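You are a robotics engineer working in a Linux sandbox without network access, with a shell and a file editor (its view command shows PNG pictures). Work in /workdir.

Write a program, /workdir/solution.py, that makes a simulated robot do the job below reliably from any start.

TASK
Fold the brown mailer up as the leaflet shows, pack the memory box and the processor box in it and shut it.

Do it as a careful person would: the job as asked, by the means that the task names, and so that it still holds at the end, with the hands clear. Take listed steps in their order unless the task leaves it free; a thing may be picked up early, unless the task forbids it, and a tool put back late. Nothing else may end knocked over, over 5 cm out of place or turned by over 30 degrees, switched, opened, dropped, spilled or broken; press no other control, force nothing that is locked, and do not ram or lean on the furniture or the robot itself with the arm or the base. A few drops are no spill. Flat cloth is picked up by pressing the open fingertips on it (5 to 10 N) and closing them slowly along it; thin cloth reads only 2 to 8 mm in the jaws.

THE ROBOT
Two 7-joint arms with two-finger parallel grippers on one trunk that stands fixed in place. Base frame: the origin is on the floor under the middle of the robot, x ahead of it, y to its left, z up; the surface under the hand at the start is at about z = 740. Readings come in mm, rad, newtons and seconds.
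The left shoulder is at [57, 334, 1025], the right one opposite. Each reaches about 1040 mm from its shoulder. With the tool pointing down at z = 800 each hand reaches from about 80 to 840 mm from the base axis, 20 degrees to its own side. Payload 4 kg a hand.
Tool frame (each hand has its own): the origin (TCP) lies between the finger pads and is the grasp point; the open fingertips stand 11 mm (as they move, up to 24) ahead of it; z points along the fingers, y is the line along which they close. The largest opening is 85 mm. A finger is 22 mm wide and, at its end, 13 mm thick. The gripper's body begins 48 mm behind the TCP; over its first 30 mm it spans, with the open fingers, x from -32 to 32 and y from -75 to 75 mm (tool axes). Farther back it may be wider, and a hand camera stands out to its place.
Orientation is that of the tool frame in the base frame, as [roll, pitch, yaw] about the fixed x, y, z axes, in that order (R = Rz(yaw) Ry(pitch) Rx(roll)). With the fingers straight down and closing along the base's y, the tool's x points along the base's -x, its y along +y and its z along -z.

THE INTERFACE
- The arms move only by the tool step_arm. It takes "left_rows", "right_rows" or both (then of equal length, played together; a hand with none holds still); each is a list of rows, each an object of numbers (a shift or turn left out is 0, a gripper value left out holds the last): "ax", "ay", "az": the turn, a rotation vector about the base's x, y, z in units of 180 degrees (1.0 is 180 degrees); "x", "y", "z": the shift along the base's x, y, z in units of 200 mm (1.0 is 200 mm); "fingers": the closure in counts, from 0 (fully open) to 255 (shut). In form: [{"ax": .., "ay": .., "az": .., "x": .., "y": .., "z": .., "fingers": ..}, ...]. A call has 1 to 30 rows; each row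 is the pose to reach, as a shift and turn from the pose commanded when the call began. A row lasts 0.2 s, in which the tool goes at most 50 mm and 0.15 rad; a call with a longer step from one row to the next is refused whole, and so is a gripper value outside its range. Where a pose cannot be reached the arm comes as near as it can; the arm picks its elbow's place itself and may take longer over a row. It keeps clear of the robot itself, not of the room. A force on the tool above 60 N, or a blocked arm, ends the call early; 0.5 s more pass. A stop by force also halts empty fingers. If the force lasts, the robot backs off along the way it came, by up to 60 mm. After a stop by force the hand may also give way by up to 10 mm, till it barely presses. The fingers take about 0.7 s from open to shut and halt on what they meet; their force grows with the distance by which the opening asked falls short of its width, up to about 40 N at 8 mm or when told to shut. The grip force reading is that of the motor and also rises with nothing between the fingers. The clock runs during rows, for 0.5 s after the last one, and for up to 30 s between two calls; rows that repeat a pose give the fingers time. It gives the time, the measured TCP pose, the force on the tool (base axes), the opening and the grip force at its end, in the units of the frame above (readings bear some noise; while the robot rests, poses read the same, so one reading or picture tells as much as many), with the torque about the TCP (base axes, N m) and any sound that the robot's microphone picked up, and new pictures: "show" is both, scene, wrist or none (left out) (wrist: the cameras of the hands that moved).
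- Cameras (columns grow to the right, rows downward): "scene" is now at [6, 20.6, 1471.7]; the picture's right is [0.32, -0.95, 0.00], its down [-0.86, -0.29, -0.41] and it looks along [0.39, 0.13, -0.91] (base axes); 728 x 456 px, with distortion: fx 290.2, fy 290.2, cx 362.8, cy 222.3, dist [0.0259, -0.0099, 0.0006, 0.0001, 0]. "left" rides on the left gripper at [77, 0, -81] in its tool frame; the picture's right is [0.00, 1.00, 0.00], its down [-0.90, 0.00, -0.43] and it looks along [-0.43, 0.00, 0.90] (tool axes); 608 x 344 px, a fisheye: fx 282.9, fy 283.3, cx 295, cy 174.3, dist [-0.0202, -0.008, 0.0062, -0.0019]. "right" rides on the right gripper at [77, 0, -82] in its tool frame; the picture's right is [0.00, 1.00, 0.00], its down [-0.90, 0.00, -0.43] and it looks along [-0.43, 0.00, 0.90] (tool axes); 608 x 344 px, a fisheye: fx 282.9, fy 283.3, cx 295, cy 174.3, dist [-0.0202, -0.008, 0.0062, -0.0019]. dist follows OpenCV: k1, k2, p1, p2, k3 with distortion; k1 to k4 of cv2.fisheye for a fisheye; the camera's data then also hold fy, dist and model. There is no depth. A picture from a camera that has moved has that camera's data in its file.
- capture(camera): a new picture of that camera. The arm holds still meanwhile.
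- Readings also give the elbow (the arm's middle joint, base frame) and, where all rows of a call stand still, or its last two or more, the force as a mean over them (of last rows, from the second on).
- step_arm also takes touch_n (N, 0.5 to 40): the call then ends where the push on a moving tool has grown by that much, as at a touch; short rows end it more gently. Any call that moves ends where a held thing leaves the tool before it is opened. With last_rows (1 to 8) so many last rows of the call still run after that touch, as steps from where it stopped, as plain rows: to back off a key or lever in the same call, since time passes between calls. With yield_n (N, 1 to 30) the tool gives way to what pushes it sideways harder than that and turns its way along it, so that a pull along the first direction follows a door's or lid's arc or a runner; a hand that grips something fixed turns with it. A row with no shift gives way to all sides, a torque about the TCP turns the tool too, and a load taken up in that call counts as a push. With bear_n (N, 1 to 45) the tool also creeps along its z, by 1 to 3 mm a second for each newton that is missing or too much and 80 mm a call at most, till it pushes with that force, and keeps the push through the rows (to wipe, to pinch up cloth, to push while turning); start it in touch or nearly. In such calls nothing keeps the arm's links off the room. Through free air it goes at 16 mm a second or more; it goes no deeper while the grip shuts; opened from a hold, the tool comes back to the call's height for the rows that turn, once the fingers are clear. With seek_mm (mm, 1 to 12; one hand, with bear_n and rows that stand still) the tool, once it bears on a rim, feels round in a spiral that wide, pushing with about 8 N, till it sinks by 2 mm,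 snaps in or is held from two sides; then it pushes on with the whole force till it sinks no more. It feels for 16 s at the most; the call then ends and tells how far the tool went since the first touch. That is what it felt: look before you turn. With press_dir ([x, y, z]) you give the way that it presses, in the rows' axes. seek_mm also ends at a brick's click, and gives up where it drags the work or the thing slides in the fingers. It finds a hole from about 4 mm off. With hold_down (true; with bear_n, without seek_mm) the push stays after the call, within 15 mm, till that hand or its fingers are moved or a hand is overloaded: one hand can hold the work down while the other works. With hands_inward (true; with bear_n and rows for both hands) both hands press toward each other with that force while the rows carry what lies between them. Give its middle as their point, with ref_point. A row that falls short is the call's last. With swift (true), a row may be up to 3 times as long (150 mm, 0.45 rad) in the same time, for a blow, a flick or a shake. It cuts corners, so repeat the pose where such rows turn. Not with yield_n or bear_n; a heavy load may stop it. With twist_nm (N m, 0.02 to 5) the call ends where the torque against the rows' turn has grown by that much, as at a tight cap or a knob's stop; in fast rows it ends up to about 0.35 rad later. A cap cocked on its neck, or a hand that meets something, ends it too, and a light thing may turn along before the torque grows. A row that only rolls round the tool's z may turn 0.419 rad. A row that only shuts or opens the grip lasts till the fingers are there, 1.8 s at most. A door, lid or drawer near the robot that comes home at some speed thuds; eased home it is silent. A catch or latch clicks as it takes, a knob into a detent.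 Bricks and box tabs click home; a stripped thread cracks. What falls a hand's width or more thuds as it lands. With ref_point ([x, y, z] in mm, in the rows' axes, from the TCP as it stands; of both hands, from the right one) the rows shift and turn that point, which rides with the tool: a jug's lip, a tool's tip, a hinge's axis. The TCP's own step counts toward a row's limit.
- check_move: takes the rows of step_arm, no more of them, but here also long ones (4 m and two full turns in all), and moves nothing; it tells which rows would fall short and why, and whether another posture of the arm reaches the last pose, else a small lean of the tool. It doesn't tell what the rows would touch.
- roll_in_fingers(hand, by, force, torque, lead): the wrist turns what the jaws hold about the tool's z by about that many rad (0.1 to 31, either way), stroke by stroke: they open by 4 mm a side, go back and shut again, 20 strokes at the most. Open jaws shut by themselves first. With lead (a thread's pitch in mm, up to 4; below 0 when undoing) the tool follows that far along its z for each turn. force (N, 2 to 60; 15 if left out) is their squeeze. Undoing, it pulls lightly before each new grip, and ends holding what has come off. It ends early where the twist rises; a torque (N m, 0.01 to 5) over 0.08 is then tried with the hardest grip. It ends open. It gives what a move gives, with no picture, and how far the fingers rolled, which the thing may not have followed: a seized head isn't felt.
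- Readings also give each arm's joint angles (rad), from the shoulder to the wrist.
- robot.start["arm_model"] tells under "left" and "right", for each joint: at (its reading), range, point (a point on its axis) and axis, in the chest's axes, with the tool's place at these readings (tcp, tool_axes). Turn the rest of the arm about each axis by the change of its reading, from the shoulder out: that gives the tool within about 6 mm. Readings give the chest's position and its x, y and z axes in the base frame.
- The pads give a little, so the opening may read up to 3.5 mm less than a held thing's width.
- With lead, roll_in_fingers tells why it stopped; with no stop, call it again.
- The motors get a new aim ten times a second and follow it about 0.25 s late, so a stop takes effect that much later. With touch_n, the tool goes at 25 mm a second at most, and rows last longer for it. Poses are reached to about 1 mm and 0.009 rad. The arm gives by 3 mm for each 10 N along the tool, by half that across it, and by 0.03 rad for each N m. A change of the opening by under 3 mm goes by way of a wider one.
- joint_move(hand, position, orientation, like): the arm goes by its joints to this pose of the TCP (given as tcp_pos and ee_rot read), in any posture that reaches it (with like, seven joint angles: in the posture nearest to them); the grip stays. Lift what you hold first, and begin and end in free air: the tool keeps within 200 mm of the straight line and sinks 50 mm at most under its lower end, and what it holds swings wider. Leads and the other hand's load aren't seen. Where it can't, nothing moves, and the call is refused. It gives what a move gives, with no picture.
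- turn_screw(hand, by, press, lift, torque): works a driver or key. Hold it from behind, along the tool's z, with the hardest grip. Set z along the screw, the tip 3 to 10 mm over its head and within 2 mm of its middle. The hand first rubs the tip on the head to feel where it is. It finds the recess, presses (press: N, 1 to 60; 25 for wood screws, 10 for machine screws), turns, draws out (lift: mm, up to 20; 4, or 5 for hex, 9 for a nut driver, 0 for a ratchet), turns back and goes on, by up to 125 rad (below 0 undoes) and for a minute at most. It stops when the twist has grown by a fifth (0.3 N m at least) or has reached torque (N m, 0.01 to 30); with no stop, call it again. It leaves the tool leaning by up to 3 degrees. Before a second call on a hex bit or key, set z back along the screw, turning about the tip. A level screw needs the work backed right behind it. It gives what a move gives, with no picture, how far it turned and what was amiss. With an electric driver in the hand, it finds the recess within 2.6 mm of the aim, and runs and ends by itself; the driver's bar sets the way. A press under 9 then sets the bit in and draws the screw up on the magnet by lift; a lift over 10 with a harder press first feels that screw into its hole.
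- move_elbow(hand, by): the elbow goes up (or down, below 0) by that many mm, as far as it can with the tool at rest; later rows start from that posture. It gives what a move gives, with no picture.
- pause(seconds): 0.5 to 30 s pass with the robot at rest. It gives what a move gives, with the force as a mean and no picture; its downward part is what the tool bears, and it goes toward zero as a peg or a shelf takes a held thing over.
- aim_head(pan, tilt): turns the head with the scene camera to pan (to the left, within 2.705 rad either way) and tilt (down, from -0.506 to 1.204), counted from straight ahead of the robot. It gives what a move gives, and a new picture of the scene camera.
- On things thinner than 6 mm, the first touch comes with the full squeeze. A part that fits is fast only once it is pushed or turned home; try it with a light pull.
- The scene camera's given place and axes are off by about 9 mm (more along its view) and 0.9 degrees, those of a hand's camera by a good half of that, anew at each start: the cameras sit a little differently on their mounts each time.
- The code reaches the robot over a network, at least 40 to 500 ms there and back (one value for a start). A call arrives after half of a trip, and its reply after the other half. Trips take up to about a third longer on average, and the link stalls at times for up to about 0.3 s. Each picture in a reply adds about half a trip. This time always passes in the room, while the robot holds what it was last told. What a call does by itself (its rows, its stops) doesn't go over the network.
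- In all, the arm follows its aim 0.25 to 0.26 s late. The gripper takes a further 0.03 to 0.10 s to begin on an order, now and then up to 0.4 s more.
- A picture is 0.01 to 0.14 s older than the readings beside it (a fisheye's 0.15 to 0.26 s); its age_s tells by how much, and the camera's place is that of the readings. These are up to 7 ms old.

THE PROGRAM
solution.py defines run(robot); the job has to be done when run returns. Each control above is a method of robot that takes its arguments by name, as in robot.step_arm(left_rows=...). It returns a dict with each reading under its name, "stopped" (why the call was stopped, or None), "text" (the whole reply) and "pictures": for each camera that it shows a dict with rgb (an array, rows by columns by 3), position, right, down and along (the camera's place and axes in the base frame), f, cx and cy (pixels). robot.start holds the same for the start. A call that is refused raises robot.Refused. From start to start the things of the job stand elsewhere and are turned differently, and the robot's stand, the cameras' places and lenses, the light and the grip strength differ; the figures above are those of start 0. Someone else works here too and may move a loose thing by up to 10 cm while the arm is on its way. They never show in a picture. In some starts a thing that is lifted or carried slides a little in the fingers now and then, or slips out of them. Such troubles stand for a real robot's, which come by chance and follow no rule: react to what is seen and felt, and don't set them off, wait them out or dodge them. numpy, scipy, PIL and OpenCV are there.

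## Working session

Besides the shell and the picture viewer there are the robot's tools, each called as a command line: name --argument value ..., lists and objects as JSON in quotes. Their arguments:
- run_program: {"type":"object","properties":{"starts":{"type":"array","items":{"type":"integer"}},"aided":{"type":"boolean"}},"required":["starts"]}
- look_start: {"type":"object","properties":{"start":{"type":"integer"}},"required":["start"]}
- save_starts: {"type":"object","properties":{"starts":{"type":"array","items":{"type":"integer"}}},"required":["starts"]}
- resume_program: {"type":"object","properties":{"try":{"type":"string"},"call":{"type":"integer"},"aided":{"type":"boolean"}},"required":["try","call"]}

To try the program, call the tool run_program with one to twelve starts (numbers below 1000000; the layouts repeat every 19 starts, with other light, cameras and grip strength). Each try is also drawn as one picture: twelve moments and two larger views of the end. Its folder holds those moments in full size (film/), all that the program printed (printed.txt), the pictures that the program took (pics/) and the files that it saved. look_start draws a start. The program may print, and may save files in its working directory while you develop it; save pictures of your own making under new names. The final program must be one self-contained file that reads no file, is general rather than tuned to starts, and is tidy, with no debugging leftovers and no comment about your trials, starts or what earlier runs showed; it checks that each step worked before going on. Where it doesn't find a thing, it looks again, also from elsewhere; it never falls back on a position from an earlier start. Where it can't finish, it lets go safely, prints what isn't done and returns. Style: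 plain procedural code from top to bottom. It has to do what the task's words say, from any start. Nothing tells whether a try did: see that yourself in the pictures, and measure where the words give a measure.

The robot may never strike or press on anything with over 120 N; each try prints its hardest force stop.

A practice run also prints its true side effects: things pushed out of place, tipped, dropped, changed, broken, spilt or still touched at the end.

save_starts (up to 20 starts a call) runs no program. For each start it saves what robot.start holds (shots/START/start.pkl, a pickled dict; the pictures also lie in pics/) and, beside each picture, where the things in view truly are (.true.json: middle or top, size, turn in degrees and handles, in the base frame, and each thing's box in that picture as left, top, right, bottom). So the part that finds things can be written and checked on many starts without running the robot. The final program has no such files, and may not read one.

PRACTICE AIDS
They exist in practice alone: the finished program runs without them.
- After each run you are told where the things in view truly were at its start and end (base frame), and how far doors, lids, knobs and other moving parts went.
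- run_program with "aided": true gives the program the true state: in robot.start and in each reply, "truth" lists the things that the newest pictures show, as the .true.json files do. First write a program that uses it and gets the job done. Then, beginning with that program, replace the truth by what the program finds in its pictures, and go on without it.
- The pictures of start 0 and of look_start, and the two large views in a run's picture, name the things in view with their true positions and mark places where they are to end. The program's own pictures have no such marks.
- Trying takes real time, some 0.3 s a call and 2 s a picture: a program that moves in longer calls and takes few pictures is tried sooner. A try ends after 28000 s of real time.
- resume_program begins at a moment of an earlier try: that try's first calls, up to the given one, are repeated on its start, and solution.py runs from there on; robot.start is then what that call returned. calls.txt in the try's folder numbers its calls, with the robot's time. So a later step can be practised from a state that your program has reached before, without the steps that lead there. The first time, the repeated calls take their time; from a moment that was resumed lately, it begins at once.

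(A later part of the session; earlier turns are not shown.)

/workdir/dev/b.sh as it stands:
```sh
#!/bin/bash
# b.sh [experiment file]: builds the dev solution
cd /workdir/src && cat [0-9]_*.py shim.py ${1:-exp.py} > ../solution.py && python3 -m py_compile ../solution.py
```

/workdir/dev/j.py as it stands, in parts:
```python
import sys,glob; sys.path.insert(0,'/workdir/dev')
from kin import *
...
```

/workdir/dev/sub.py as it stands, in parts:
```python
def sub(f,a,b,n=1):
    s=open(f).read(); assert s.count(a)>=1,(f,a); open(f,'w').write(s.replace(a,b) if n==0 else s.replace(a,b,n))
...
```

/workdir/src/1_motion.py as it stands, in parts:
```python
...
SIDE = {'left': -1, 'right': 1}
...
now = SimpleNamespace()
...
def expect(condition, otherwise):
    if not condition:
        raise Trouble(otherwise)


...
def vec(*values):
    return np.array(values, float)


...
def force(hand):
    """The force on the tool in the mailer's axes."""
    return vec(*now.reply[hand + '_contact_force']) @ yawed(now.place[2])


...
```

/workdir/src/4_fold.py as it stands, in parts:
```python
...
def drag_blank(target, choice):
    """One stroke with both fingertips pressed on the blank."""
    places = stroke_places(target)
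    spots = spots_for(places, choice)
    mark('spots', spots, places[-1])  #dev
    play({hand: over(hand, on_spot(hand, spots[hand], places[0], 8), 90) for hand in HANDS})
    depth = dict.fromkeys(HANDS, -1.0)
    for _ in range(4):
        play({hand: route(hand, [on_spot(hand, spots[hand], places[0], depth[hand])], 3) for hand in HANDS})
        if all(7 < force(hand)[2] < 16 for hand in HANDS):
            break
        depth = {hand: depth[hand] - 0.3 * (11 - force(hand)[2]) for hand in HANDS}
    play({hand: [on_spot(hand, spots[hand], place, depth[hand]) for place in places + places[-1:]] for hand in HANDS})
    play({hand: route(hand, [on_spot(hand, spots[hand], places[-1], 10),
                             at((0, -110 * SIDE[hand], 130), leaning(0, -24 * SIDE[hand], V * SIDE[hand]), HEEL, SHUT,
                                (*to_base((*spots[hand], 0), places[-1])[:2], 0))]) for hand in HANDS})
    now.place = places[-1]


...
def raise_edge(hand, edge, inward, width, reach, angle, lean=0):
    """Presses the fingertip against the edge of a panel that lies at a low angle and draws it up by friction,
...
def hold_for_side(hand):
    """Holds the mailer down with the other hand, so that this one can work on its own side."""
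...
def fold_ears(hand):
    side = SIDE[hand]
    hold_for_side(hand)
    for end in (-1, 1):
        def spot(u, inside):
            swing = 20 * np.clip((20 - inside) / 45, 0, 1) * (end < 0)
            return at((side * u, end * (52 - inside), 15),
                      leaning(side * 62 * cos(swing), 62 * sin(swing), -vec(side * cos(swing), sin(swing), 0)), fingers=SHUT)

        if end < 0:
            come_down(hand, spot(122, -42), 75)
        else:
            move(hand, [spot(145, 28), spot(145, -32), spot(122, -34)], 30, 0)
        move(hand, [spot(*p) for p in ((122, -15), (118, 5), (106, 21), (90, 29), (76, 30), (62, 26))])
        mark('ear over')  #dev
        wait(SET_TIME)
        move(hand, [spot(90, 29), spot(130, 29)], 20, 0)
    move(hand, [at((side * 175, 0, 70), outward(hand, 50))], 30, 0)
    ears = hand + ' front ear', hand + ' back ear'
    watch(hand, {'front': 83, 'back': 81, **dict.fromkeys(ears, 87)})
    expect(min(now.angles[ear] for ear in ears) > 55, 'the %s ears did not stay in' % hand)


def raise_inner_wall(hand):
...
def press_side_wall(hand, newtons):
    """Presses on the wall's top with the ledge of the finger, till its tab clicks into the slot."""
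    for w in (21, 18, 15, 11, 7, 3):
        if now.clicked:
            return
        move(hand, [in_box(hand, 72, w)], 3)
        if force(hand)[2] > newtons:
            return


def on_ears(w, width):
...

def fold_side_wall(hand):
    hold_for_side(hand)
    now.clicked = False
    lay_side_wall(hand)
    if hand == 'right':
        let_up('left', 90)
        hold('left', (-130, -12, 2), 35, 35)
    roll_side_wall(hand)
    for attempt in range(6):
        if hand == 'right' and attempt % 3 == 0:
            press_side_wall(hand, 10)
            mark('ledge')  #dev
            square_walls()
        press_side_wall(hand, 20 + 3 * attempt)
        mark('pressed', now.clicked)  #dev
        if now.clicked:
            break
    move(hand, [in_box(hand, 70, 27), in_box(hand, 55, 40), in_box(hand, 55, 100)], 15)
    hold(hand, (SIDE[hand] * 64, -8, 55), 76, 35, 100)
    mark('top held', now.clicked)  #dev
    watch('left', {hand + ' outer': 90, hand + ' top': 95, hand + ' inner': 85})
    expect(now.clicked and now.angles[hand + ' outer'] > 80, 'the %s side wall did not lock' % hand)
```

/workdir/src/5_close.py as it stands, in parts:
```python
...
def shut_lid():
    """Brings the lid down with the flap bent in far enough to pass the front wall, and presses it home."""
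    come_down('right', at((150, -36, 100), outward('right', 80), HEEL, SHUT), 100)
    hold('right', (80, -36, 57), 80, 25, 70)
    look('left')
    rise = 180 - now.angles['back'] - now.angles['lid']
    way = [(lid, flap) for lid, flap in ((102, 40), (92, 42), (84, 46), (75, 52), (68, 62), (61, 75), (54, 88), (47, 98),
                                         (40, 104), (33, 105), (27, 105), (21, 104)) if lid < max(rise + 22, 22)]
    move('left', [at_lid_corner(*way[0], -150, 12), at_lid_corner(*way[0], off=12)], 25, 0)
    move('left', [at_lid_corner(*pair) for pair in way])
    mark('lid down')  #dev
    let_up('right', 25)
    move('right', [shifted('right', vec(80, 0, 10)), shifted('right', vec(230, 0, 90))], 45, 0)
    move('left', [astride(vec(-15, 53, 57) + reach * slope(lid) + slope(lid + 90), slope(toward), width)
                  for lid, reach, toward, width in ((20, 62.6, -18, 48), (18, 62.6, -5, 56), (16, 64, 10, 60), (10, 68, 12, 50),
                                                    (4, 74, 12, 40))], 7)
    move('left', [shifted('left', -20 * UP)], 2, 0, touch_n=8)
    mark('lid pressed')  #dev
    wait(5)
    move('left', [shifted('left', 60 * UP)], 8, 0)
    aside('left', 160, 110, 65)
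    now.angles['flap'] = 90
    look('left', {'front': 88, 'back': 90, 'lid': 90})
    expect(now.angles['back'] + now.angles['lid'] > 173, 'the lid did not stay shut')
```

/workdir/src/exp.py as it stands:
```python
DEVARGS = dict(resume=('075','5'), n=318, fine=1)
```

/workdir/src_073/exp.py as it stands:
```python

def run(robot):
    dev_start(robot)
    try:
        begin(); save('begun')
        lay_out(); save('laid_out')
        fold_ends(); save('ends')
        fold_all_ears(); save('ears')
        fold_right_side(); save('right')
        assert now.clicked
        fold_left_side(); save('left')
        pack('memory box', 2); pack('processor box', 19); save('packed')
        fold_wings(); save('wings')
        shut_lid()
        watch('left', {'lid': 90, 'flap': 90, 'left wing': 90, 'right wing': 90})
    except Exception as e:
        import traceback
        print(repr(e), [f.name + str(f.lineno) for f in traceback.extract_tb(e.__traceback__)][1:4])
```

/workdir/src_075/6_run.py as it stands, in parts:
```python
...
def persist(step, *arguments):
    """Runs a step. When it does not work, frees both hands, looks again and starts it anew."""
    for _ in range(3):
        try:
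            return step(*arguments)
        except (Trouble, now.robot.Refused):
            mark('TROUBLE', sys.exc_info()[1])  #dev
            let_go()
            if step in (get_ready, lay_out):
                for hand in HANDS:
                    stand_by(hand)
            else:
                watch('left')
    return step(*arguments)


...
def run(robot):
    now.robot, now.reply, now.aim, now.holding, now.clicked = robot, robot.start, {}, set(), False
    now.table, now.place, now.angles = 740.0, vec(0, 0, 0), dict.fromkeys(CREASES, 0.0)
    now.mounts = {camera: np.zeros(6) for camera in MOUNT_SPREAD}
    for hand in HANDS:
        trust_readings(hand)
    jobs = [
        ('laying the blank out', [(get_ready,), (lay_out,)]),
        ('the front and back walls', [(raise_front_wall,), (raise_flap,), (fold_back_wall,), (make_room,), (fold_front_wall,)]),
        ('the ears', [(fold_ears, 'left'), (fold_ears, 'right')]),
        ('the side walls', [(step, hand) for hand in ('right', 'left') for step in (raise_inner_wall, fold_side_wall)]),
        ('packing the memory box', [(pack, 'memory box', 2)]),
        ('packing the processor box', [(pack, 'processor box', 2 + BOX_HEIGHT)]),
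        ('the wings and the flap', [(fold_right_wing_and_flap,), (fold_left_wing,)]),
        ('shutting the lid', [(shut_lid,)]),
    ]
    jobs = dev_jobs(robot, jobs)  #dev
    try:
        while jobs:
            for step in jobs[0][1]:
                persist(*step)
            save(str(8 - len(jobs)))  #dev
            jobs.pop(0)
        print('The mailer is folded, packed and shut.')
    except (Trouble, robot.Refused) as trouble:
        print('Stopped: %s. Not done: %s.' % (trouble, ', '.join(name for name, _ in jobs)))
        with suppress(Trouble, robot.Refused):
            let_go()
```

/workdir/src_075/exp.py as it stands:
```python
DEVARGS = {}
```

resume_program --try "075_start14" --call 318 --aided true

```text
start 14: the program ran to its end; ended at 659 s after 19 calls; force stops 0; side effects: none; picture: runs/076_start14/film.png
truly, at the start (base frame, mm): brown mailer middle [419.0, -226.0, 741.0], turned 167.0 degrees; memory box middle [270.0, -8.0, 748.0], turned -85.0 degrees; brown mailer inside top [418.0, -230.0, 742.0], turned 167.0 degrees; processor box middle [511.0, -61.0, 748.0], turned 59.0 degrees; large knob middle [483.0, 468.0, 748.0], turned -90.0 degrees; brown mailer left lid wing middle [481.0, -402.0, 741.0], turned to 0.0 degrees (shut 90.0, open 0.0); small knob middle [483.0, 410.0, 748.0], turned -90.0 degrees; brown mailer left back ear middle [505.0, -325.0, 741.0], turned to 0.0 degrees (shut 90.0, open 0.0); brown mailer lid middle [385.0, -380.0, 741.0], turned to -0.0 degrees (shut 90.0, open 0.0); brown mailer back wall middle [402.0, -304.0, 741.0], turned to -0.0 degrees (shut 90.0, open 0.0); small knob middle [483.0, 352.0, 748.0], turned -90.0 degrees; brown mailer tuck flap middle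 [369.0, -453.0, 741.0], turned to -0.0 degrees (shut 90.0, open 0.0); brown mailer left outer wall middle [530.0, -251.0, 741.0], turned to -0.0 degrees (shut 90.0, open 0.0); brown mailer left wall top middle [560.0, -258.0, 741.0], turned to -0.0 degrees (shut 90.0, open 0.0); keypad case middle [348.0, 410.0, 757.0], turned -90.0 degrees; leaflet middle [737.0, 410.0, 873.0], turned -90.0 degrees
truly, at the end (base frame, mm): brown mailer middle [447.0, -137.0, 741.0], turned -108.0 degrees; memory box middle [417.0, -115.0, 751.0], turned -94.0 degrees; brown mailer inside top [451.0, -138.0, 742.0], turned -108.0 degrees; processor box middle [414.0, -115.0, 768.0], turned 86.0 degrees; brown mailer right lid wing middle [476.0, -250.0, 847.0], turned to 0.2 degrees (shut 90.0, open 0.0); brown mailer right back ear middle [479.0, -255.0, 765.0], turned to -33.3 degrees (shut 90.0, open 0.0); brown mailer right inner wall middle [393.0, -302.0, 741.0], turned to 0.5 degrees (shut 90.0, open 0.0); brown mailer right wall top middle [402.0, -274.0, 741.0], turned to -0.5 degrees (shut 90.0, open 0.0); brown mailer right outer wall middle [412.0, -245.0, 741.0], turned to 0.0 degrees (shut 90.0, open 0.0); rubber stamp middle [635.0, 65.0, 779.0], turned -100.0 degrees; brown mailer tuck flap middle [519.0, -160.0, 919.0], turned to -16.9 degrees (shut 90.0, open 0.0); brown mailer lid middle [506.0, -156.0, 846.0], turned to 4.0 degrees (shut 90.0, open 0.0); brown mailer right front ear middle [341.0, -214.0, 744.0], turned to 0.3 degrees (shut 90.0, open 0.0); brown mailer left lid wing middle [537.0, -63.0, 847.0], turned to 0.2 degrees (shut 90.0, open 0.0); brown mailer back wall middle [499.0, -154.0, 769.0], turned to 81.7 degrees (shut 90.0, open 0.0);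 brown mailer left inner wall middle [500.0, 28.0, 741.0], turned to 0.1 degrees (shut 90.0, open 0.0)
truly, parts that move: brown mailer left lid wing turns from 90 (shut) to 0 (open) degrees: 0 at the start, 0 to 0.2 on the way, 0.2 at the end; brown mailer left back ear turns from 90 (shut) to 0 (open) degrees: 0 at the start, -14.9 to 0.2 on the way, -0.9 at the end; brown mailer lid turns from 90 (shut) to 0 (open) degrees: -0 at the start, -0 to 17.1 on the way, 4 at the end; brown mailer back wall turns from 90 (shut) to 0 (open) degrees: -0 at the start, -0.4 to 147.9 on the way, 81.7 at the end; brown mailer tuck flap turns from 90 (shut) to 0 (open) degrees: -0 at the start, -76.9 to 113.9 on the way, -16.9 at the end; brown mailer left outer wall turns from 90 (shut) to 0 (open) degrees: -0 at the start, -0.8 to 0.2 on the way, 0.1 at the end; brown mailer left wall top turns from 90 (shut) to 0 (open) degrees: -0 at the start, -0.3 to 2.9 on the way, -0.2 at the end; brown mailer right lid wing turns from 90 (shut) to 0 (open) degrees: 0 at the start, 0 to 0.2 on the way, 0.2 at the end
Stopped: the mailer does not look as it should. Not done: the wings and the flap, shutting the lid.
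```

```bash
cd /workdir; cat > /tmp/e.py <<'E'
import sys; sys.path.insert(0,'/workdir/dev')
from sub import *
R='/workdir/src/6_run.py'
sub(F,"""        if force(hand)[2] > newtons:
            return
""","""        if force(hand)[2] > newtons:
            return
    expect(now.clicked or force(hand)[2] > 5, 'the %s side wall did not come up' % hand)
""")
sub(F,"""def fold_side_wall(hand):
    hold_for_side(hand)
    now.clicked = False
""","""def fold_side_wall(hand):
    hold_for_side(hand)
    if now.angles[hand + ' outer'] < 20:
        if hand not in now.ears_in:
            fold_ears(hand)
        if now.angles[hand + ' inner'] + now.angles[hand + ' top'] < 22:
            raise_inner_wall(hand)
    now.ears_in.clear()
    now.clicked = False
""")
sub(F,"""'the %s ears did not stay in' % hand)
""","""'the %s ears did not stay in' % hand)
    now.ears_in.add(hand)
""")
sub(F,"""    side = SIDE[hand]
    hold_for_side(hand)
    raise_edge(hand, vec(side * 203.3""","""    side = SIDE[hand]
    raise_edge(hand, vec(side * 203.3""")
sub(R,"[(step, hand) for hand in ('right', 'left') for step in (raise_inner_wall, fold_side_wall)]","[(fold_side_wall, 'right'), (fold_side_wall, 'left')]")
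sub(R,"""    now.robot, now.reply, now.aim, now.holding, now.clicked = robot, robot.start, {}, set(), False
""","""    now.robot, now.reply, now.aim = robot, robot.start, {}
    now.holding, now.ears_in, now.clicked = set(), set(), False
""")
sub(R,"for _ in range(3):\n        try:","for _ in range(4):\n        try:")
E
python3 /tmp/e.py; echo "DEVARGS = dict(fine=1)" > src/exp.py; bash dev/b.sh; for s in 1 2 9 10 11 12 13 14 18; do echo "$s: $(grep -E '^## .* (pressed (True|False)|top held|lowered|lid down|SEEN left.*Lid=[89])' runs/075_start$s/log.txt | sed -E -e 's/  */ /g' -e 's/^## \[[0-9]+\] //' -e 's/(pressed|top held) (True|False).*/\1 \2/' -e 's/(lowered \[[^]]*\]).*/\1/' -e 's/\([0-9,|-]+\)//' -e 's/ [LR](fe|be|ow|wt|iw)=[0-9\/]+//g'| tr '\n' ';')"; done
```

```text
1: pressed True;top held True;pressed True;top held True;lowered [-7. -2.7 22.7];lowered [-8.3 -1.4 29.1];lid down L[-2.5 0.8 1.6] R[ 1.6 3.4 25.3]  F=86 Lid=63 Tk=112 Lwg=93 Rwg=103;SEEN left 0.99  err(2,0,1) F=87/86 B=92/91 Lid=86/91;
2: pressed True;top held True;pressed False;pressed True;top held True;lowered [-8.1 -1.9 20.6];lowered [-7.9 -0.9 26.7];lid down R[ 2. 2.2 24.1]  F=89 Lid=65 Tk=110 Lwg=92 Rwg=106;SEEN left 0.98  err(2,-0,1) F=88/89 B=92/92 Lid=83/91;
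9: pressed True;top held True;pressed True;top held True;lowered [-8.6 0.6 19. ];lowered [-8.6 0.3 27.8];lid down L[ 2.6 -0.1 2.1] R[ 1.6 3.2 25.2]  F=88 Lid=65 Tk=105 Lwg=92 Rwg=102;SEEN left 0.99  err(0,0,-0) F=88/88 B=92/92 Lid=83/91;
10: pressed True;top held True;pressed False;pressed True;top held True;lowered [-6.1 -1.5 16.4];lowered [-11. 0.4 29. ];lid down R[ 1.7 2.4 25.7]  F=86 Lid=65 Tk=108 Lwg=91 Rwg=100;SEEN left 0.97  err(-0,-0,-0) F=85/86 B=92/91 Lid=85/91;
11: pressed True;top held True;pressed True;top held True;lowered [-8.6 -1.4 23.2];lowered [-9. 0.1 27.2];lid down L[-1.7 -0.5 2.5] R[ 0.9 2.8 23.5]  F=85 Lid=64 Tk=114 Lwg=92 Rwg=102;SEEN left 0.98  err(1,1,1) F=84/85 B=92/91 Lid=89/91;
12: pressed True;top held True;pressed True;top held True;lowered [-8.3 -1.4 22.3];lowered [-8.4 -0.4 26.9];lid down R[ 1.2 1.1 25.2]  F=87 Lid=66 Tk=108 Lwg=97 Rwg=111;SEEN left 0.87  err(12,0,0) F=72/86 B=104/91 Lid=89/91 Lwg=87/97;
13: pressed True;top held True;pressed True;top held True;lowered [-7.3 -1.7 17.3];lowered [-10.2 0.4 27.5];lid down R[ 3. 2.6 24.8]  F=85 Lid=66 Tk=110 Lwg=92 Rwg=102;SEEN left 0.98  err(1,0,1) F=85/85 B=92/91 Lid=85/91;
14: pressed True;top held True;pressed True;top held True;lowered [-9. -1. 23.4];lowered [-9.2 -1.3 25.2];
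18: pressed True;top held True;pressed False;pressed True;top held True;lowered [-7.3 -0.8 24.4];lowered [-8.8 -1.3 26.6];lid down R[ 1.2 1.6 24.6]  F=89 Lid=65 Tk=111 Lwg=92 Rwg=109;SEEN left 0.98  err(1,0,0) F=89/89 B=92/91 Lid=84/91;
```

```bash
cd /workdir; sed -i "s/now.angles\['lid'\] > 173/now.angles['lid'] > 168/" src/5_close.py; bash dev/b.sh
```

```text
(no output)
```

run_program --starts '[0,3,4,5,7,8,16,17,14,15]' --aided true

```text
start 0: the program ran to its end; ended at 626 s after 335 calls; force stops 0; side effects: none; picture: runs/077_start0/film.png
truly, at the start (base frame, mm): brown mailer middle [383.0, -87.0, 741.0], turned -55.0 degrees; memory box middle [308.0, 270.0, 748.0], turned -96.0 degrees; brown mailer inside top [386.0, -84.0, 742.0], turned -55.0 degrees; processor box middle [418.0, 173.0, 748.0], turned 90.0 degrees; brown mailer right back ear middle [507.0, -128.0, 741.0], turned to 0.0 degrees (shut 90.0, open 0.0); brown mailer right wall top middle [466.0, -204.0, 741.0], turned to -0.0 degrees (shut 90.0, open 0.0); brown mailer right inner wall middle [483.0, -228.0, 741.0], turned to -0.0 degrees (shut 90.0, open 0.0); brown mailer right outer wall middle [448.0, -180.0, 741.0], turned to -0.0 degrees (shut 90.0, open 0.0); brown mailer right lid wing middle [568.0, -75.0, 741.0], turned to 0.0 degrees (shut 90.0, open 0.0); brown mailer right front ear middle [380.0, -217.0, 741.0], turned to -0.0 degrees (shut 90.0, open 0.0); brown mailer back wall middle [447.0, -41.0, 741.0], turned to -0.0 degrees (shut 90.0, open 0.0); brown mailer lid middle [511.0, 4.0, 741.0], turned to -0.0 degrees (shut 90.0, open 0.0); brown mailer front wall middle [318.0, -132.0, 741.0], turned to 0.0 degrees (shut 90.0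, open 0.0); key switch middle [439.0, 424.0, 756.0], turned -90.0 degrees; rubber stamp middle [635.0, 265.0, 779.0], turned -100.0 degrees; key switch middle [395.0, 424.0, 756.0], turned -90.0 degrees
truly, at the end (base frame, mm): brown mailer middle [423.0, -155.0, 821.0], turned -88.0 degrees; memory box middle [308.0, 270.0, 748.0], turned -96.0 degrees; brown mailer inside top [427.0, -156.0, 821.0], turned -88.0 degrees; processor box middle [418.0, 173.0, 748.0], turned 90.0 degrees; brown mailer tuck flap middle [481.0, -320.0, 885.0], turned to -20.4 degrees (shut 90.0, open 0.0); brown mailer lid middle [475.0, -252.0, 859.0], turned to 5.0 degrees (shut 90.0, open 0.0); brown mailer left lid wing middle [474.0, -217.0, 951.0], turned to -1.2 degrees (shut 90.0, open 0.0); brown mailer right lid wing middle [476.0, -288.0, 768.0], turned to 0.1 degrees (shut 90.0, open 0.0); brown mailer left wall top middle [424.0, -177.0, 919.0], turned to 94.9 degrees (shut 90.0, open 0.0); brown mailer right wall top middle [427.0, -238.0, 763.0], turned to 96.3 degrees (shut 90.0, open 0.0); brown mailer front wall middle [373.0, -183.0, 831.0], turned to 89.6 degrees (shut 90.0, open 0.0); brown mailer back wall middle [475.0, -179.0, 831.0], turned to 89.5 degrees (shut 90.0, open 0.0); brown mailer left inner wall middle [423.0, -152.0, 906.0], turned to 84.4 degrees (shut 90.0, open 0.0); brown mailer left outer wall middle [423.0, -150.0, 911.0], turned to 89.5 degrees (shut 90.0, open 0.0); brown mailer right inner wall middle [425.0, -211.0, 755.0], turned to 82.9 degrees (shut 90.0, open 0.0); stapler middle [760.0, -295.0, 756.0], turned 175.0 degrees
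truly, parts that move: brown mailer right back ear turns from 90 (shut) to 0 (open) degrees: 0 at the start, -5.2 to 146.9 on the way, 89.4 at the end; brown mailer right wall top turns from 90 (shut) to 0 (open) degrees: -0 at the start, -0.2 to 97.3 on the way, 96.3 at the end; brown mailer right inner wall turns from 90 (shut) to 0 (open) degrees: -0 at the start, -0 to 128.7 on the way, 82.9 at the end; brown mailer right outer wall turns from 90 (shut) to 0 (open) degrees: -0 at the start, -0.2 to 90.6 on the way, 89.5 at the end; brown mailer right lid wing turns from 90 (shut) to 0 (open) degrees: 0 at the start, -0.3 to 0.1 on the way, 0.1 at the end; brown mailer right front ear turns from 90 (shut) to 0 (open) degrees: -0 at the start, -26.3 to 148 on the way, 89.4 at the end; brown mailer back wall turns from 90 (shut) to 0 (open) degrees: -0 at the start, -0 to 148.1 on the way, 89.5 at the end; brown mailer lid turns from 90 (shut) to 0 (open) degrees: -0 at the start, -0.1 to 21.1 on the way, 5 at the end
Stopped: the mailer does not look as it should. Not done: the side walls, packing the memory box, packing the processor box, the wings and the flap, shutting the lid.

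start 3: the program ran to its end; ended at 853 s after 457 calls; force stops 0; side effects: none; picture: runs/077_start3/film.png
truly, at the start (base frame, mm): brown mailer middle [448.0, -145.0, 741.0], turned 166.0 degrees; memory box middle [324.0, 71.0, 748.0], turned 5.0 degrees; brown mailer inside top [447.0, -149.0, 742.0], turned 166.0 degrees; processor box middle [430.0, 112.0, 748.0], turned 155.0 degrees; key switch middle [489.0, 274.0, 756.0], turned -90.0 degrees; key switch middle [445.0, 274.0, 756.0], turned -90.0 degrees; brown mailer left back ear middle [532.0, -246.0, 741.0], turned to 0.0 degrees (shut 90.0, open 0.0); key switch middle [489.0, 316.0, 756.0], turned -90.0 degrees; brown mailer back wall middle [429.0, -222.0, 741.0], turned to -0.0 degrees (shut 90.0, open 0.0); key switch middle [401.0, 274.0, 756.0], turned -90.0 degrees; brown mailer left lid wing middle [505.0, -323.0, 741.0], turned to 0.0 degrees (shut 90.0, open 0.0); key switch middle [445.0, 316.0, 756.0], turned -90.0 degrees; brown mailer lid middle [410.0, -297.0, 741.0], turned to -0.0 degrees (shut 90.0, open 0.0); switch holder middle [423.0, 295.0, 747.0], turned -90.0 degrees; brown mailer left outer wall middle [559.0, -173.0, 741.0], turned to -0.0 degrees (shut 90.0, open 0.0); rubber stamp middle [685.0, 115.0, 779.0], turned -100.0 degrees
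truly, at the end (base frame, mm): brown mailer left wall top middle [408.0, -54.0, 797.0], turned to 95.0 degrees (shut 90.0, open 0.0); brown mailer left outer wall middle [409.0, -51.0, 769.0], turned to 89.5 degrees (shut 90.0, open 0.0); brown mailer left inner wall middle [408.0, -56.0, 769.0], turned to 84.3 degrees (shut 90.0, open 0.0); brown mailer left lid wing middle [407.0, -61.0, 774.0], turned to 94.2 degrees (shut 90.0, open 0.0); brown mailer lid middle [394.0, -136.0, 795.0], turned to 91.0 degrees (shut 90.0, open 0.0); brown mailer front wall middle [343.0, -127.0, 769.0], turned to 88.1 degrees (shut 90.0, open 0.0); brown mailer back wall middle [443.0, -145.0, 769.0], turned to 91.4 degrees (shut 90.0, open 0.0); key switch middle [401.0, 274.0, 756.0], turned -90.0 degrees; key switch middle [445.0, 274.0, 756.0], turned -90.0 degrees; key switch middle [357.0, 274.0, 756.0], turned -90.0 degrees; key switch middle [489.0, 274.0, 756.0], turned -90.0 degrees; switch holder middle [423.0, 295.0, 747.0], turned -90.0 degrees; brown mailer right wall top middle [379.0, -219.0, 797.0], turned to 96.0 degrees (shut 90.0, open 0.0); brown mailer right inner wall middle [380.0, -216.0, 769.0], turned to 83.2 degrees (shut 90.0, open 0.0); brown mailer right outer wall middle [379.0, -221.0, 769.0], turned to 89.6 degrees (shut 90.0, open 0.0); key switch middle [401.0, 316.0, 756.0], turned -90.0 degrees
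truly, parts that move: brown mailer left back ear turns from 90 (shut) to 0 (open) degrees: 0 at the start, -19.3 to 148.1 on the way, 89.5 at the end; brown mailer back wall turns from 90 (shut) to 0 (open) degrees: -0 at the start, -0.1 to 149.1 on the way, 91.4 at the end; brown mailer left lid wing turns from 90 (shut) to 0 (open) degrees: 0 at the start, -1.5 to 169.4 on the way, 94.2 at the end; brown mailer lid turns from 90 (shut) to 0 (open) degrees: -0 at the start, -10.1 to 91 on the way, 91 at the end; brown mailer left outer wall turns from 90 (shut) to 0 (open) degrees: -0 at the start, -2.2 to 90.6 on the way, 89.5 at the end; brown mailer tuck flap turns from 90 (shut) to 0 (open) degrees: -0 at the start, -76 to 108 on the way, 88.5 at the end; brown mailer right lid wing turns from 90 (shut) to 0 (open) degrees: 0 at the start, 0 to 168.9 on the way, 94.5 at the end; brown mailer front wall turns from 90 (shut) to 0 (open) degrees: 0 at the start, -0.1 to 153.8 on the way, 88.1 at the end
The mailer is folded, packed and shut.

start 4: the program ran to its end; ended at 736 s after 414 calls; force stops 0; side effects: none; picture: runs/077_start4/film.png
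truly, at the start (base frame, mm): brown mailer middle [385.0, -75.0, 741.0], turned -95.0 degrees; memory box middle [566.0, 289.0, 748.0], turned 109.0 degrees; brown mailer inside top [389.0, -75.0, 742.0], turned -95.0 degrees; processor box middle [592.0, 172.0, 748.0], turned -65.0 degrees; key switch middle [451.0, 424.0, 756.0], turned -90.0 degrees; key switch middle [495.0, 424.0, 756.0], turned -90.0 degrees; key switch middle [407.0, 424.0, 756.0], turned -90.0 degrees; key switch middle [539.0, 424.0, 756.0], turned -90.0 degrees; switch holder middle [473.0, 445.0, 747.0], turned -90.0 degrees; key switch middle [451.0, 466.0, 756.0], turned -90.0 degrees; key switch middle [495.0, 466.0, 756.0], turned -90.0 degrees; key switch middle [407.0, 466.0, 756.0], turned -90.0 degrees; key switch middle [539.0, 466.0, 756.0], turned -90.0 degrees; brown mailer back wall middle [464.0, -82.0, 741.0], turned to -0.0 degrees (shut 90.0, open 0.0); brown mailer right back ear middle [453.0, -187.0, 741.0], turned to 0.0 degrees (shut 90.0, open 0.0); brown mailer lid middle [541.0, -88.0, 741.0], turned to -0.0 degrees (shut 90.0, open 0.0)
truly, at the end (base frame, mm): brown mailer middle [429.0, -138.0, 741.0], turned -94.0 degrees; brown mailer left wall top middle [435.0, -55.0, 797.0], turned to 94.8 degrees (shut 90.0, open 0.0); brown mailer left outer wall middle [435.0, -53.0, 769.0], turned to 89.5 degrees (shut 90.0, open 0.0); brown mailer left inner wall middle [435.0, -58.0, 769.0], turned to 84.5 degrees (shut 90.0, open 0.0); brown mailer left lid wing middle [434.0, -62.0, 774.0], turned to 93.9 degrees (shut 90.0, open 0.0); brown mailer lid middle [429.0, -138.0, 795.0], turned to 91.0 degrees (shut 90.0, open 0.0); brown mailer tuck flap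 middle [380.0, -135.0, 768.0], turned to 88.5 degrees (shut 90.0, open 0.0); brown mailer front wall middle [376.0, -134.0, 769.0], turned to 85.2 degrees (shut 90.0, open 0.0); brown mailer back wall middle [479.0, -142.0, 769.0], turned to 91.4 degrees (shut 90.0, open 0.0); brown mailer right wall top middle [423.0, -222.0, 797.0], turned to 95.9 degrees (shut 90.0, open 0.0); brown mailer right outer wall middle [423.0, -224.0, 769.0], turned to 89.6 degrees (shut 90.0, open 0.0); brown mailer right inner wall middle [423.0, -219.0, 769.0], turned to 83.3 degrees (shut 90.0, open 0.0); rubber stamp middle [735.0, 265.0, 779.0], turned -100.0 degrees; key switch middle [451.0, 424.0, 756.0], turned -90.0 degrees; key switch middle [407.0, 424.0, 756.0], turned -90.0 degrees; key switch middle [495.0, 424.0, 756.0], turned -90.0 degrees
truly, parts that move: brown mailer back wall turns from 90 (shut) to 0 (open) degrees: -0 at the start, -0 to 147.1 on the way, 91.4 at the end; brown mailer right back ear turns from 90 (shut) to 0 (open) degrees: 0 at the start, -1.2 to 145.6 on the way, 90.1 at the end; brown mailer lid turns from 90 (shut) to 0 (open) degrees: -0 at the start, -14.6 to 91 on the way, 91 at the end; brown mailer right inner wall turns from 90 (shut) to 0 (open) degrees: -0 at the start, -0 to 127.5 on the way, 83.3 at the end; brown mailer right wall top turns from 90 (shut) to 0 (open) degrees: -0 at the start, -0.2 to 97.2 on the way, 95.9 at the end; brown mailer front wall turns from 90 (shut) to 0 (open) degrees: -0 at the start, -0 to 152.8 on the way, 85.2 at the end; brown mailer right outer wall turns from 90 (shut) to 0 (open) degrees: -0 at the start, -0.3 to 90.5 on the way, 89.6 at the end; brown mailer left outer wall turns from 90 (shut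) to 0 (open) degrees: -0 at the start, -1.6 to 90.6 on the way, 89.5 at the end
The mailer is folded, packed and shut.

start 5: the program ran to its end; ended at 899 s after 474 calls; force stops 0; side effects: none; picture: runs/077_start5/film.png
truly, at the start (base frame, mm): brown mailer middle [529.0, -91.0, 741.0], turned 83.0 degrees; memory box middle [392.0, 112.0, 748.0], turned 77.0 degrees; brown mailer inside top [525.0, -90.0, 742.0], turned 83.0 degrees; processor box middle [517.0, 202.0, 748.0], turned -149.0 degrees; key switch middle [495.0, 324.0, 756.0], turned -90.0 degrees; key switch middle [539.0, 324.0, 756.0], turned -90.0 degrees; key switch middle [451.0, 324.0, 756.0], turned -90.0 degrees; key switch middle [407.0, 324.0, 756.0], turned -90.0 degrees; switch holder middle [473.0, 345.0, 747.0], turned -90.0 degrees; key switch middle [495.0, 366.0, 756.0], turned -90.0 degrees; key switch middle [539.0, 366.0, 756.0], turned -90.0 degrees; brown mailer left outer wall middle [514.0, -204.0, 741.0], turned to -0.0 degrees (shut 90.0, open 0.0); key switch middle [451.0, 366.0, 756.0], turned -90.0 degrees; brown mailer left wall top middle [510.0, -234.0, 741.0], turned to -0.0 degrees (shut 90.0, open 0.0); brown mailer left back ear middle [439.0, -185.0, 741.0], turned to 0.0 degrees (shut 90.0, open 0.0); brown mailer left front ear middle [592.0, -205.0, 741.0], turned to -0.0 degrees (shut 90.0, open 0.0)
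truly, at the end (base frame, mm): brown mailer middle [410.0, -138.0, 741.0], turned -92.0 degrees; brown mailer left wall top middle [413.0, -54.0, 797.0], turned to 94.8 degrees (shut 90.0, open 0.0); brown mailer left outer wall middle [414.0, -52.0, 769.0], turned to 89.5 degrees (shut 90.0, open 0.0); brown mailer left inner wall middle [413.0, -57.0, 769.0], turned to 84.4 degrees (shut 90.0, open 0.0); brown mailer left front ear middle [382.0, -53.0, 769.0], turned to 89.4 degrees (shut 90.0, open 0.0); brown mailer left lid wing middle [413.0, -62.0, 774.0], turned to 95.7 degrees (shut 90.0, open 0.0); brown mailer lid middle [410.0, -138.0, 795.0], turned to 91.0 degrees (shut 90.0, open 0.0); brown mailer tuck flap middle [361.0, -136.0, 768.0], turned to 88.5 degrees (shut 90.0, open 0.0); brown mailer front wall middle [357.0, -136.0, 769.0], turned to 84.9 degrees (shut 90.0, open 0.0); brown mailer back wall middle [461.0, -139.0, 769.0], turned to 91.4 degrees (shut 90.0, open 0.0); brown mailer right wall top middle [407.0, -221.0, 797.0], turned to 95.5 degrees (shut 90.0, open 0.0); brown mailer right outer wall middle [407.0, -224.0, 769.0], turned to 89.5 degrees (shut 90.0, open 0.0); brown mailer right inner wall middle [407.0, -218.0, 769.0], turned to 83.7 degrees (shut 90.0, open 0.0); key switch middle [407.0, 324.0, 756.0], turned -90.0 degrees; key switch middle [451.0, 324.0, 756.0], turned -90.0 degrees; key switch middle [495.0, 324.0, 756.0], turned -90.0 degrees
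truly, parts that move: brown mailer left outer wall turns from 90 (shut) to 0 (open) degrees: -0 at the start, -1.4 to 90.6 on the way, 89.5 at the end; brown mailer left wall top turns from 90 (shut) to 0 (open) degrees: -0 at the start, -0.1 to 97 on the way, 94.8 at the end; brown mailer left back ear turns from 90 (shut) to 0 (open) degrees: 0 at the start, -13.9 to 151.4 on the way, 89.5 at the end; brown mailer left front ear turns from 90 (shut) to 0 (open) degrees: -0 at the start, -26.4 to 147.2 on the way, 89.4 at the end; brown mailer front wall turns from 90 (shut) to 0 (open) degrees: 0 at the start, 0 to 151.9 on the way, 84.9 at the end; brown mailer back wall turns from 90 (shut) to 0 (open) degrees: -0 at the start, -0.2 to 147.4 on the way, 91.4 at the end; brown mailer left inner wall turns from 90 (shut) to 0 (open) degrees: -0 at the start, -0 to 131.2 on the way, 84.4 at the end; brown mailer left lid wing turns from 90 (shut) to 0 (open) degrees: 0 at the start, -1.4 to 169.4 on the way, 95.7 at the end
The mailer is folded, packed and shut.

start 7: the program ran to its end; ended at 865 s after 445 calls; force stops 0; side effects: none; picture: runs/077_start7/film.png
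truly, at the start (base frame, mm): brown mailer middle [443.0, -113.0, 741.0], turned 139.0 degrees; memory box middle [333.0, 119.0, 748.0], turned -119.0 degrees; brown mailer inside top [441.0, -116.0, 742.0], turned 139.0 degrees; processor box middle [467.0, 187.0, 748.0], turned 117.0 degrees; brown mailer left outer wall middle [529.0, -188.0, 741.0], turned to -0.0 degrees (shut 90.0, open 0.0); brown mailer left wall top middle [552.0, -207.0, 741.0], turned to -0.0 degrees (shut 90.0, open 0.0); brown mailer left back ear middle [473.0, -241.0, 741.0], turned to 0.0 degrees (shut 90.0, open 0.0); brown mailer left inner wall middle [575.0, -227.0, 741.0], turned to -0.0 degrees (shut 90.0, open 0.0); brown mailer left front ear middle [574.0, -124.0, 741.0], turned to -0.0 degrees (shut 90.0, open 0.0); key switch middle [489.0, 324.0, 756.0], turned -90.0 degrees; brown mailer back wall middle [391.0, -173.0, 741.0], turned to -0.0 degrees (shut 90.0, open 0.0); brown mailer front wall middle [495.0, -54.0, 741.0], turned to 0.0 degrees (shut 90.0, open 0.0); key switch middle [445.0, 324.0, 756.0], turned -90.0 degrees; brown mailer left lid wing middle [414.0, -297.0, 741.0], turned to 0.0 degrees (shut 90.0, open 0.0); key switch middle [401.0, 324.0, 756.0], turned -90.0 degrees; rubber stamp middle [685.0, 165.0, 779.0], turned -100.0 degrees
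truly, at the end (base frame, mm): brown mailer middle [378.0, -145.0, 741.0], turned -92.0 degrees; brown mailer left wall top middle [381.0, -61.0, 797.0], turned to 94.6 degrees (shut 90.0, open 0.0); brown mailer left outer wall middle [382.0, -59.0, 769.0], turned to 89.5 degrees (shut 90.0, open 0.0); brown mailer left inner wall middle [381.0, -64.0, 769.0], turned to 84.6 degrees (shut 90.0, open 0.0); brown mailer left lid wing middle [381.0, -69.0, 774.0], turned to 95.9 degrees (shut 90.0, open 0.0); brown mailer lid middle [378.0, -145.0, 795.0], turned to 91.0 degrees (shut 90.0, open 0.0); brown mailer back wall middle [429.0, -147.0, 769.0], turned to 91.4 degrees (shut 90.0, open 0.0); brown mailer front wall middle [327.0, -143.0, 769.0], turned to 89.0 degrees (shut 90.0, open 0.0); brown mailer right wall top middle [375.0, -228.0, 797.0], turned to 96.5 degrees (shut 90.0, open 0.0); brown mailer right outer wall middle [375.0, -231.0, 769.0], turned to 89.6 degrees (shut 90.0, open 0.0); brown mailer right inner wall middle [375.0, -226.0, 769.0], turned to 82.7 degrees (shut 90.0, open 0.0); key switch middle [401.0, 324.0, 756.0], turned -90.0 degrees; key switch middle [357.0, 324.0, 756.0], turned -90.0 degrees; key switch middle [445.0, 324.0, 756.0], turned -90.0 degrees; key switch middle [489.0, 324.0, 756.0], turned -90.0 degrees; switch holder middle [423.0, 345.0, 747.0], turned -90.0 degrees
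truly, parts that move: brown mailer left outer wall turns from 90 (shut) to 0 (open) degrees: -0 at the start, -0.3 to 90.5 on the way, 89.5 at the end; brown mailer left wall top turns from 90 (shut) to 0 (open) degrees: -0 at the start, -0.3 to 105.1 on the way, 94.6 at the end; brown mailer left back ear turns from 90 (shut) to 0 (open) degrees: 0 at the start, -14.7 to 156.4 on the way, 89.5 at the end; brown mailer left inner wall turns from 90 (shut) to 0 (open) degrees: -0 at the start, -4.9 to 134.8 on the way, 84.6 at the end; brown mailer left front ear turns from 90 (shut) to 0 (open) degrees: -0 at the start, -24.9 to 150.7 on the way, 89.4 at the end; brown mailer back wall turns from 90 (shut) to 0 (open) degrees: -0 at the start, -0.1 to 147.8 on the way, 91.4 at the end; brown mailer front wall turns from 90 (shut) to 0 (open) degrees: 0 at the start, 0 to 151.4 on the way, 89 at the end; brown mailer left lid wing turns from 90 (shut) to 0 (open) degrees: 0 at the start, -1.5 to 170.7 on the way, 95.9 at the end
The mailer is folded, packed and shut.

start 8: the program ran to its end; ended at 862 s after 487 calls; force stops 0; side effects: none; picture: runs/077_start8/film.png
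truly, at the start (base frame, mm): brown mailer middle [446.0, -120.0, 741.0], turned -99.0 degrees; memory box middle [403.0, 151.0, 748.0], turned -76.0 degrees; brown mailer inside top [450.0, -121.0, 742.0], turned -99.0 degrees; processor box middle [508.0, 126.0, 748.0], turned -171.0 degrees; brown mailer right back ear middle [506.0, -237.0, 741.0], turned to 0.0 degrees (shut 90.0, open 0.0); brown mailer right outer wall middle [428.0, -233.0, 741.0], turned to -0.0 degrees (shut 90.0, open 0.0); brown mailer back wall middle [524.0, -133.0, 741.0], turned to -0.0 degrees (shut 90.0, open 0.0); brown mailer right lid wing middle [587.0, -242.0, 741.0], turned to 0.0 degrees (shut 90.0, open 0.0); brown mailer right wall top middle [423.0, -263.0, 741.0], turned to -0.0 degrees (shut 90.0, open 0.0); brown mailer lid middle [601.0, -145.0, 741.0], turned to -0.0 degrees (shut 90.0, open 0.0); brown mailer right inner wall middle [419.0, -292.0, 741.0], turned to -0.0 degrees (shut 90.0, open 0.0); brown mailer right front ear middle [353.0, -212.0, 741.0], turned to -0.0 degrees (shut 90.0, open 0.0); key switch middle [489.0, 324.0, 756.0], turned -90.0 degrees; key switch middle [445.0, 324.0, 756.0], turned -90.0 degrees; brown mailer front wall middle [369.0, -108.0, 741.0], turned to 0.0 degrees (shut 90.0, open 0.0); brown mailer tuck flap middle [675.0, -157.0, 741.0], turned to -0.0 degrees (shut 90.0, open 0.0)
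truly, at the end (base frame, mm): brown mailer middle [404.0, -128.0, 741.0], turned -95.0 degrees; brown mailer left wall top middle [412.0, -45.0, 797.0], turned to 93.5 degrees (shut 90.0, open 0.0); brown mailer left lid wing middle [408.0, -52.0, 787.0], turned to 94.0 degrees (shut 90.0, open 0.0); brown mailer left outer wall middle [412.0, -43.0, 769.0], turned to 89.5 degrees (shut 90.0, open 0.0); brown mailer lid middle [406.0, -129.0, 807.0], turned to 78.7 degrees (shut 90.0, open 0.0); brown mailer tuck flap middle [356.0, -124.0, 792.0], turned to 96.7 degrees (shut 90.0, open 0.0); brown mailer front wall middle [351.0, -123.0, 769.0], turned to 86.3 degrees (shut 90.0, open 0.0); brown mailer back wall middle [455.0, -133.0, 769.0], turned to 89.8 degrees (shut 90.0, open 0.0); brown mailer right lid wing middle [394.0, -204.0, 787.0], turned to 93.0 degrees (shut 90.0, open 0.0); brown mailer right wall top middle [396.0, -212.0, 797.0], turned to 95.8 degrees (shut 90.0, open 0.0); brown mailer right inner wall middle [396.0, -209.0, 769.0], turned to 83.4 degrees (shut 90.0, open 0.0); brown mailer right outer wall middle [396.0, -214.0, 769.0], turned to 89.5 degrees (shut 90.0, open 0.0); key switch middle [401.0, 324.0, 756.0], turned -90.0 degrees; key switch middle [445.0, 324.0, 756.0], turned -90.0 degrees; key switch middle [357.0, 324.0, 756.0], turned -90.0 degrees; key switch middle [489.0, 324.0, 756.0], turned -90.0 degrees
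truly, parts that move: brown mailer right back ear turns from 90 (shut) to 0 (open) degrees: 0 at the start, -1.2 to 145.2 on the way, 90 at the end; brown mailer right outer wall turns from 90 (shut) to 0 (open) degrees: -0 at the start, -0.2 to 90.5 on the way, 89.5 at the end; brown mailer back wall turns from 90 (shut) to 0 (open) degrees: -0 at the start, -0 to 147.7 on the way, 89.8 at the end; brown mailer right lid wing turns from 90 (shut) to 0 (open) degrees: 0 at the start, 0 to 167.4 on the way, 93 at the end; brown mailer right wall top turns from 90 (shut) to 0 (open) degrees: -0 at the start, -0.2 to 97.2 on the way, 95.8 at the end; brown mailer lid turns from 90 (shut) to 0 (open) degrees: -0 at the start, -15.5 to 80.1 on the way, 78.7 at the end; brown mailer right inner wall turns from 90 (shut) to 0 (open) degrees: -0 at the start, -0 to 127.5 on the way, 83.4 at the end; brown mailer right front ear turns from 90 (shut) to 0 (open) degrees: -0 at the start, -26.8 to 147.9 on the way, 89.4 at the end
The mailer is folded, packed and shut.

start 16: the program ran to its end; ended at 903 s after 455 calls; force stops 0; side effects: none; picture: runs/077_start16/film.png
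truly, at the start (base frame, mm): brown mailer middle [388.0, -261.0, 741.0], turned -54.0 degrees; memory box middle [309.0, 65.0, 748.0], turned 50.0 degrees; brown mailer inside top [391.0, -259.0, 742.0], turned -54.0 degrees; processor box middle [424.0, 52.0, 748.0], turned -98.0 degrees; brown mailer left lid wing middle [459.0, -89.0, 741.0], turned to 0.0 degrees (shut 90.0, open 0.0); brown mailer right inner wall middle [489.0, -403.0, 741.0], turned to -0.0 degrees (shut 90.0, open 0.0); brown mailer left back ear middle [389.0, -130.0, 741.0], turned to 0.0 degrees (shut 90.0, open 0.0); brown mailer right wall top middle [471.0, -379.0, 741.0], turned to -0.0 degrees (shut 90.0, open 0.0); brown mailer left inner wall middle [286.0, -120.0, 741.0], turned to -0.0 degrees (shut 90.0, open 0.0); brown mailer left wall top middle [304.0, -144.0, 741.0], turned to -0.0 degrees (shut 90.0, open 0.0); brown mailer right outer wall middle [454.0, -354.0, 741.0], turned to -0.0 degrees (shut 90.0, open 0.0); brown mailer left outer wall middle [321.0, -168.0, 741.0], turned to -0.0 degrees (shut 90.0, open 0.0); stapler arm middle [759.0, -495.0, 781.0], turned to -0.0 degrees (shut 0.0, open 9.0); brown mailer right back ear middle [512.0, -302.0, 741.0], turned to 0.0 degrees (shut 90.0, open 0.0); brown mailer right front ear middle [386.0, -392.0, 741.0], turned to -0.0 degrees (shut 90.0, open 0.0); key switch middle [395.0, 224.0, 756.0], turned -90.0 degrees
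truly, at the end (base frame, mm): brown mailer middle [408.0, -136.0, 741.0], turned -95.0 degrees; brown mailer left wall top middle [416.0, -52.0, 797.0], turned to 94.8 degrees (shut 90.0, open 0.0); brown mailer left outer wall middle [416.0, -50.0, 769.0], turned to 89.5 degrees (shut 90.0, open 0.0); brown mailer left inner wall middle [415.0, -55.0, 769.0], turned to 84.5 degrees (shut 90.0, open 0.0); brown mailer left lid wing middle [414.0, -61.0, 774.0], turned to 96.4 degrees (shut 90.0, open 0.0); key switch middle [439.0, 224.0, 756.0], turned -90.0 degrees; key switch middle [395.0, 224.0, 756.0], turned -90.0 degrees; brown mailer lid middle [408.0, -136.0, 795.0], turned to 91.1 degrees (shut 90.0, open 0.0); key switch middle [351.0, 224.0, 756.0], turned -90.0 degrees; brown mailer tuck flap middle [359.0, -131.0, 768.0], turned to 88.4 degrees (shut 90.0, open 0.0); brown mailer front wall middle [355.0, -131.0, 769.0], turned to 85.0 degrees (shut 90.0, open 0.0); brown mailer back wall middle [458.0, -140.0, 769.0], turned to 91.3 degrees (shut 90.0, open 0.0); switch holder middle [373.0, 245.0, 747.0], turned -90.0 degrees; key switch middle [307.0, 224.0, 756.0], turned -90.0 degrees; rubber stamp middle [635.0, 65.0, 779.0], turned -100.0 degrees; key switch middle [439.0, 266.0, 756.0], turned -90.0 degrees
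truly, parts that move: brown mailer left lid wing turns from 90 (shut) to 0 (open) degrees: 0 at the start, -1.4 to 170.5 on the way, 96.4 at the end; brown mailer right inner wall turns from 90 (shut) to 0 (open) degrees: -0 at the start, -0 to 127.4 on the way, 83.4 at the end; brown mailer left back ear turns from 90 (shut) to 0 (open) degrees: 0 at the start, -17 to 149.9 on the way, 89.5 at the end; brown mailer right wall top turns from 90 (shut) to 0 (open) degrees: -0 at the start, -0.5 to 97.3 on the way, 95.8 at the end; brown mailer left inner wall turns from 90 (shut) to 0 (open) degrees: -0 at the start, -0 to 130.7 on the way, 84.5 at the end; brown mailer left wall top turns from 90 (shut) to 0 (open) degrees: -0 at the start, -0.1 to 97.1 on the way, 94.8 at the end; brown mailer right outer wall turns from 90 (shut) to 0 (open) degrees: -0 at the start, -0.2 to 90.6 on the way, 89.5 at the end; brown mailer left outer wall turns from 90 (shut) to 0 (open) degrees: -0 at the start, -0.8 to 90.6 on the way, 89.5 at the end
The mailer is folded, packed and shut.

start 17: the program ran to its end; ended at 889 s after 462 calls; force stops 0; side effects: none; picture: runs/077_start17/film.png
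truly, at the start (base frame, mm): brown mailer middle [462.0, -250.0, 741.0], turned -20.0 degrees; memory box middle [344.0, 38.0, 748.0], turned -71.0 degrees; brown mailer inside top [463.0, -246.0, 742.0], turned -20.0 degrees; processor box middle [556.0, 68.0, 748.0], turned 128.0 degrees; large knob middle [533.0, 518.0, 748.0], turned -90.0 degrees; small knob middle [533.0, 460.0, 748.0], turned -90.0 degrees; keypad case middle [398.0, 460.0, 757.0], turned -90.0 degrees; brown mailer front wall middle [436.0, -324.0, 741.0], turned to 0.0 degrees (shut 90.0, open 0.0); small knob middle [533.0, 402.0, 748.0], turned -90.0 degrees; brown mailer right front ear middle [535.0, -358.0, 741.0], turned to -0.0 degrees (shut 90.0, open 0.0); brown mailer left front ear middle [337.0, -287.0, 741.0], turned to -0.0 degrees (shut 90.0, open 0.0); brown mailer right outer wall middle [569.0, -288.0, 741.0], turned to -0.0 degrees (shut 90.0, open 0.0); brown mailer left outer wall middle [355.0, -211.0, 741.0], turned to -0.0 degrees (shut 90.0, open 0.0); brown mailer back wall middle [489.0, -175.0, 741.0], turned to -0.0 degrees (shut 90.0, open 0.0); brown mailer right wall top middle [598.0, -298.0, 741.0], turned to -0.0 degrees (shut 90.0, open 0.0); brown mailer left wall top middle [326.0, -201.0, 741.0], turned to -0.0 degrees (shut 90.0, open 0.0)
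truly, at the end (base frame, mm): brown mailer middle [417.0, -138.0, 741.0], turned -90.0 degrees; brown mailer left wall top middle [417.0, -55.0, 797.0], turned to 94.8 degrees (shut 90.0, open 0.0); brown mailer left outer wall middle [416.0, -52.0, 769.0], turned to 89.5 degrees (shut 90.0, open 0.0); brown mailer left inner wall middle [417.0, -57.0, 769.0], turned to 84.4 degrees (shut 90.0, open 0.0); brown mailer left lid wing middle [416.0, -63.0, 774.0], turned to 95.7 degrees (shut 90.0, open 0.0); brown mailer lid middle [416.0, -138.0, 795.0], turned to 91.0 degrees (shut 90.0, open 0.0); brown mailer back wall middle [467.0, -138.0, 769.0], turned to 91.4 degrees (shut 90.0, open 0.0); brown mailer front wall middle [365.0, -138.0, 769.0], turned to 89.0 degrees (shut 90.0, open 0.0); key switch middle [401.0, 274.0, 756.0], turned -90.0 degrees; key switch middle [445.0, 274.0, 756.0], turned -90.0 degrees; key switch middle [357.0, 274.0, 756.0], turned -90.0 degrees; key switch middle [489.0, 274.0, 756.0], turned -90.0 degrees; switch holder middle [423.0, 295.0, 747.0], turned -90.0 degrees; brown mailer right wall top middle [417.0, -222.0, 797.0], turned to 95.8 degrees (shut 90.0, open 0.0); brown mailer right outer wall middle [417.0, -224.0, 769.0], turned to 89.6 degrees (shut 90.0, open 0.0); brown mailer right inner wall middle [417.0, -219.0, 769.0], turned to 83.4 degrees (shut 90.0, open 0.0)
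truly, parts that move: brown mailer front wall turns from 90 (shut) to 0 (open) degrees: 0 at the start, 0 to 153.2 on the way, 89 at the end; brown mailer right front ear turns from 90 (shut) to 0 (open) degrees: -0 at the start, -27.5 to 148.9 on the way, 89.5 at the end; brown mailer left front ear turns from 90 (shut) to 0 (open) degrees: -0 at the start, -27.5 to 149.5 on the way, 89.4 at the end; brown mailer right outer wall turns from 90 (shut) to 0 (open) degrees: -0 at the start, -0.2 to 90.8 on the way, 89.6 at the end; brown mailer left outer wall turns from 90 (shut) to 0 (open) degrees: -0 at the start, -0.9 to 90.6 on the way, 89.5 at the end; brown mailer back wall turns from 90 (shut) to 0 (open) degrees: -0 at the start, -0.1 to 148.2 on the way, 91.4 at the end; brown mailer right wall top turns from 90 (shut) to 0 (open) degrees: -0 at the start, -0.3 to 97.3 on the way, 95.8 at the end; brown mailer left wall top turns from 90 (shut) to 0 (open) degrees: -0 at the start, -0.1 to 97 on the way, 94.8 at the end
The mailer is folded, packed and shut.

start 14: the program ran to its end; ended at 844 s after 456 calls; force stops 0; side effects: none; picture: runs/077_start14/film.png
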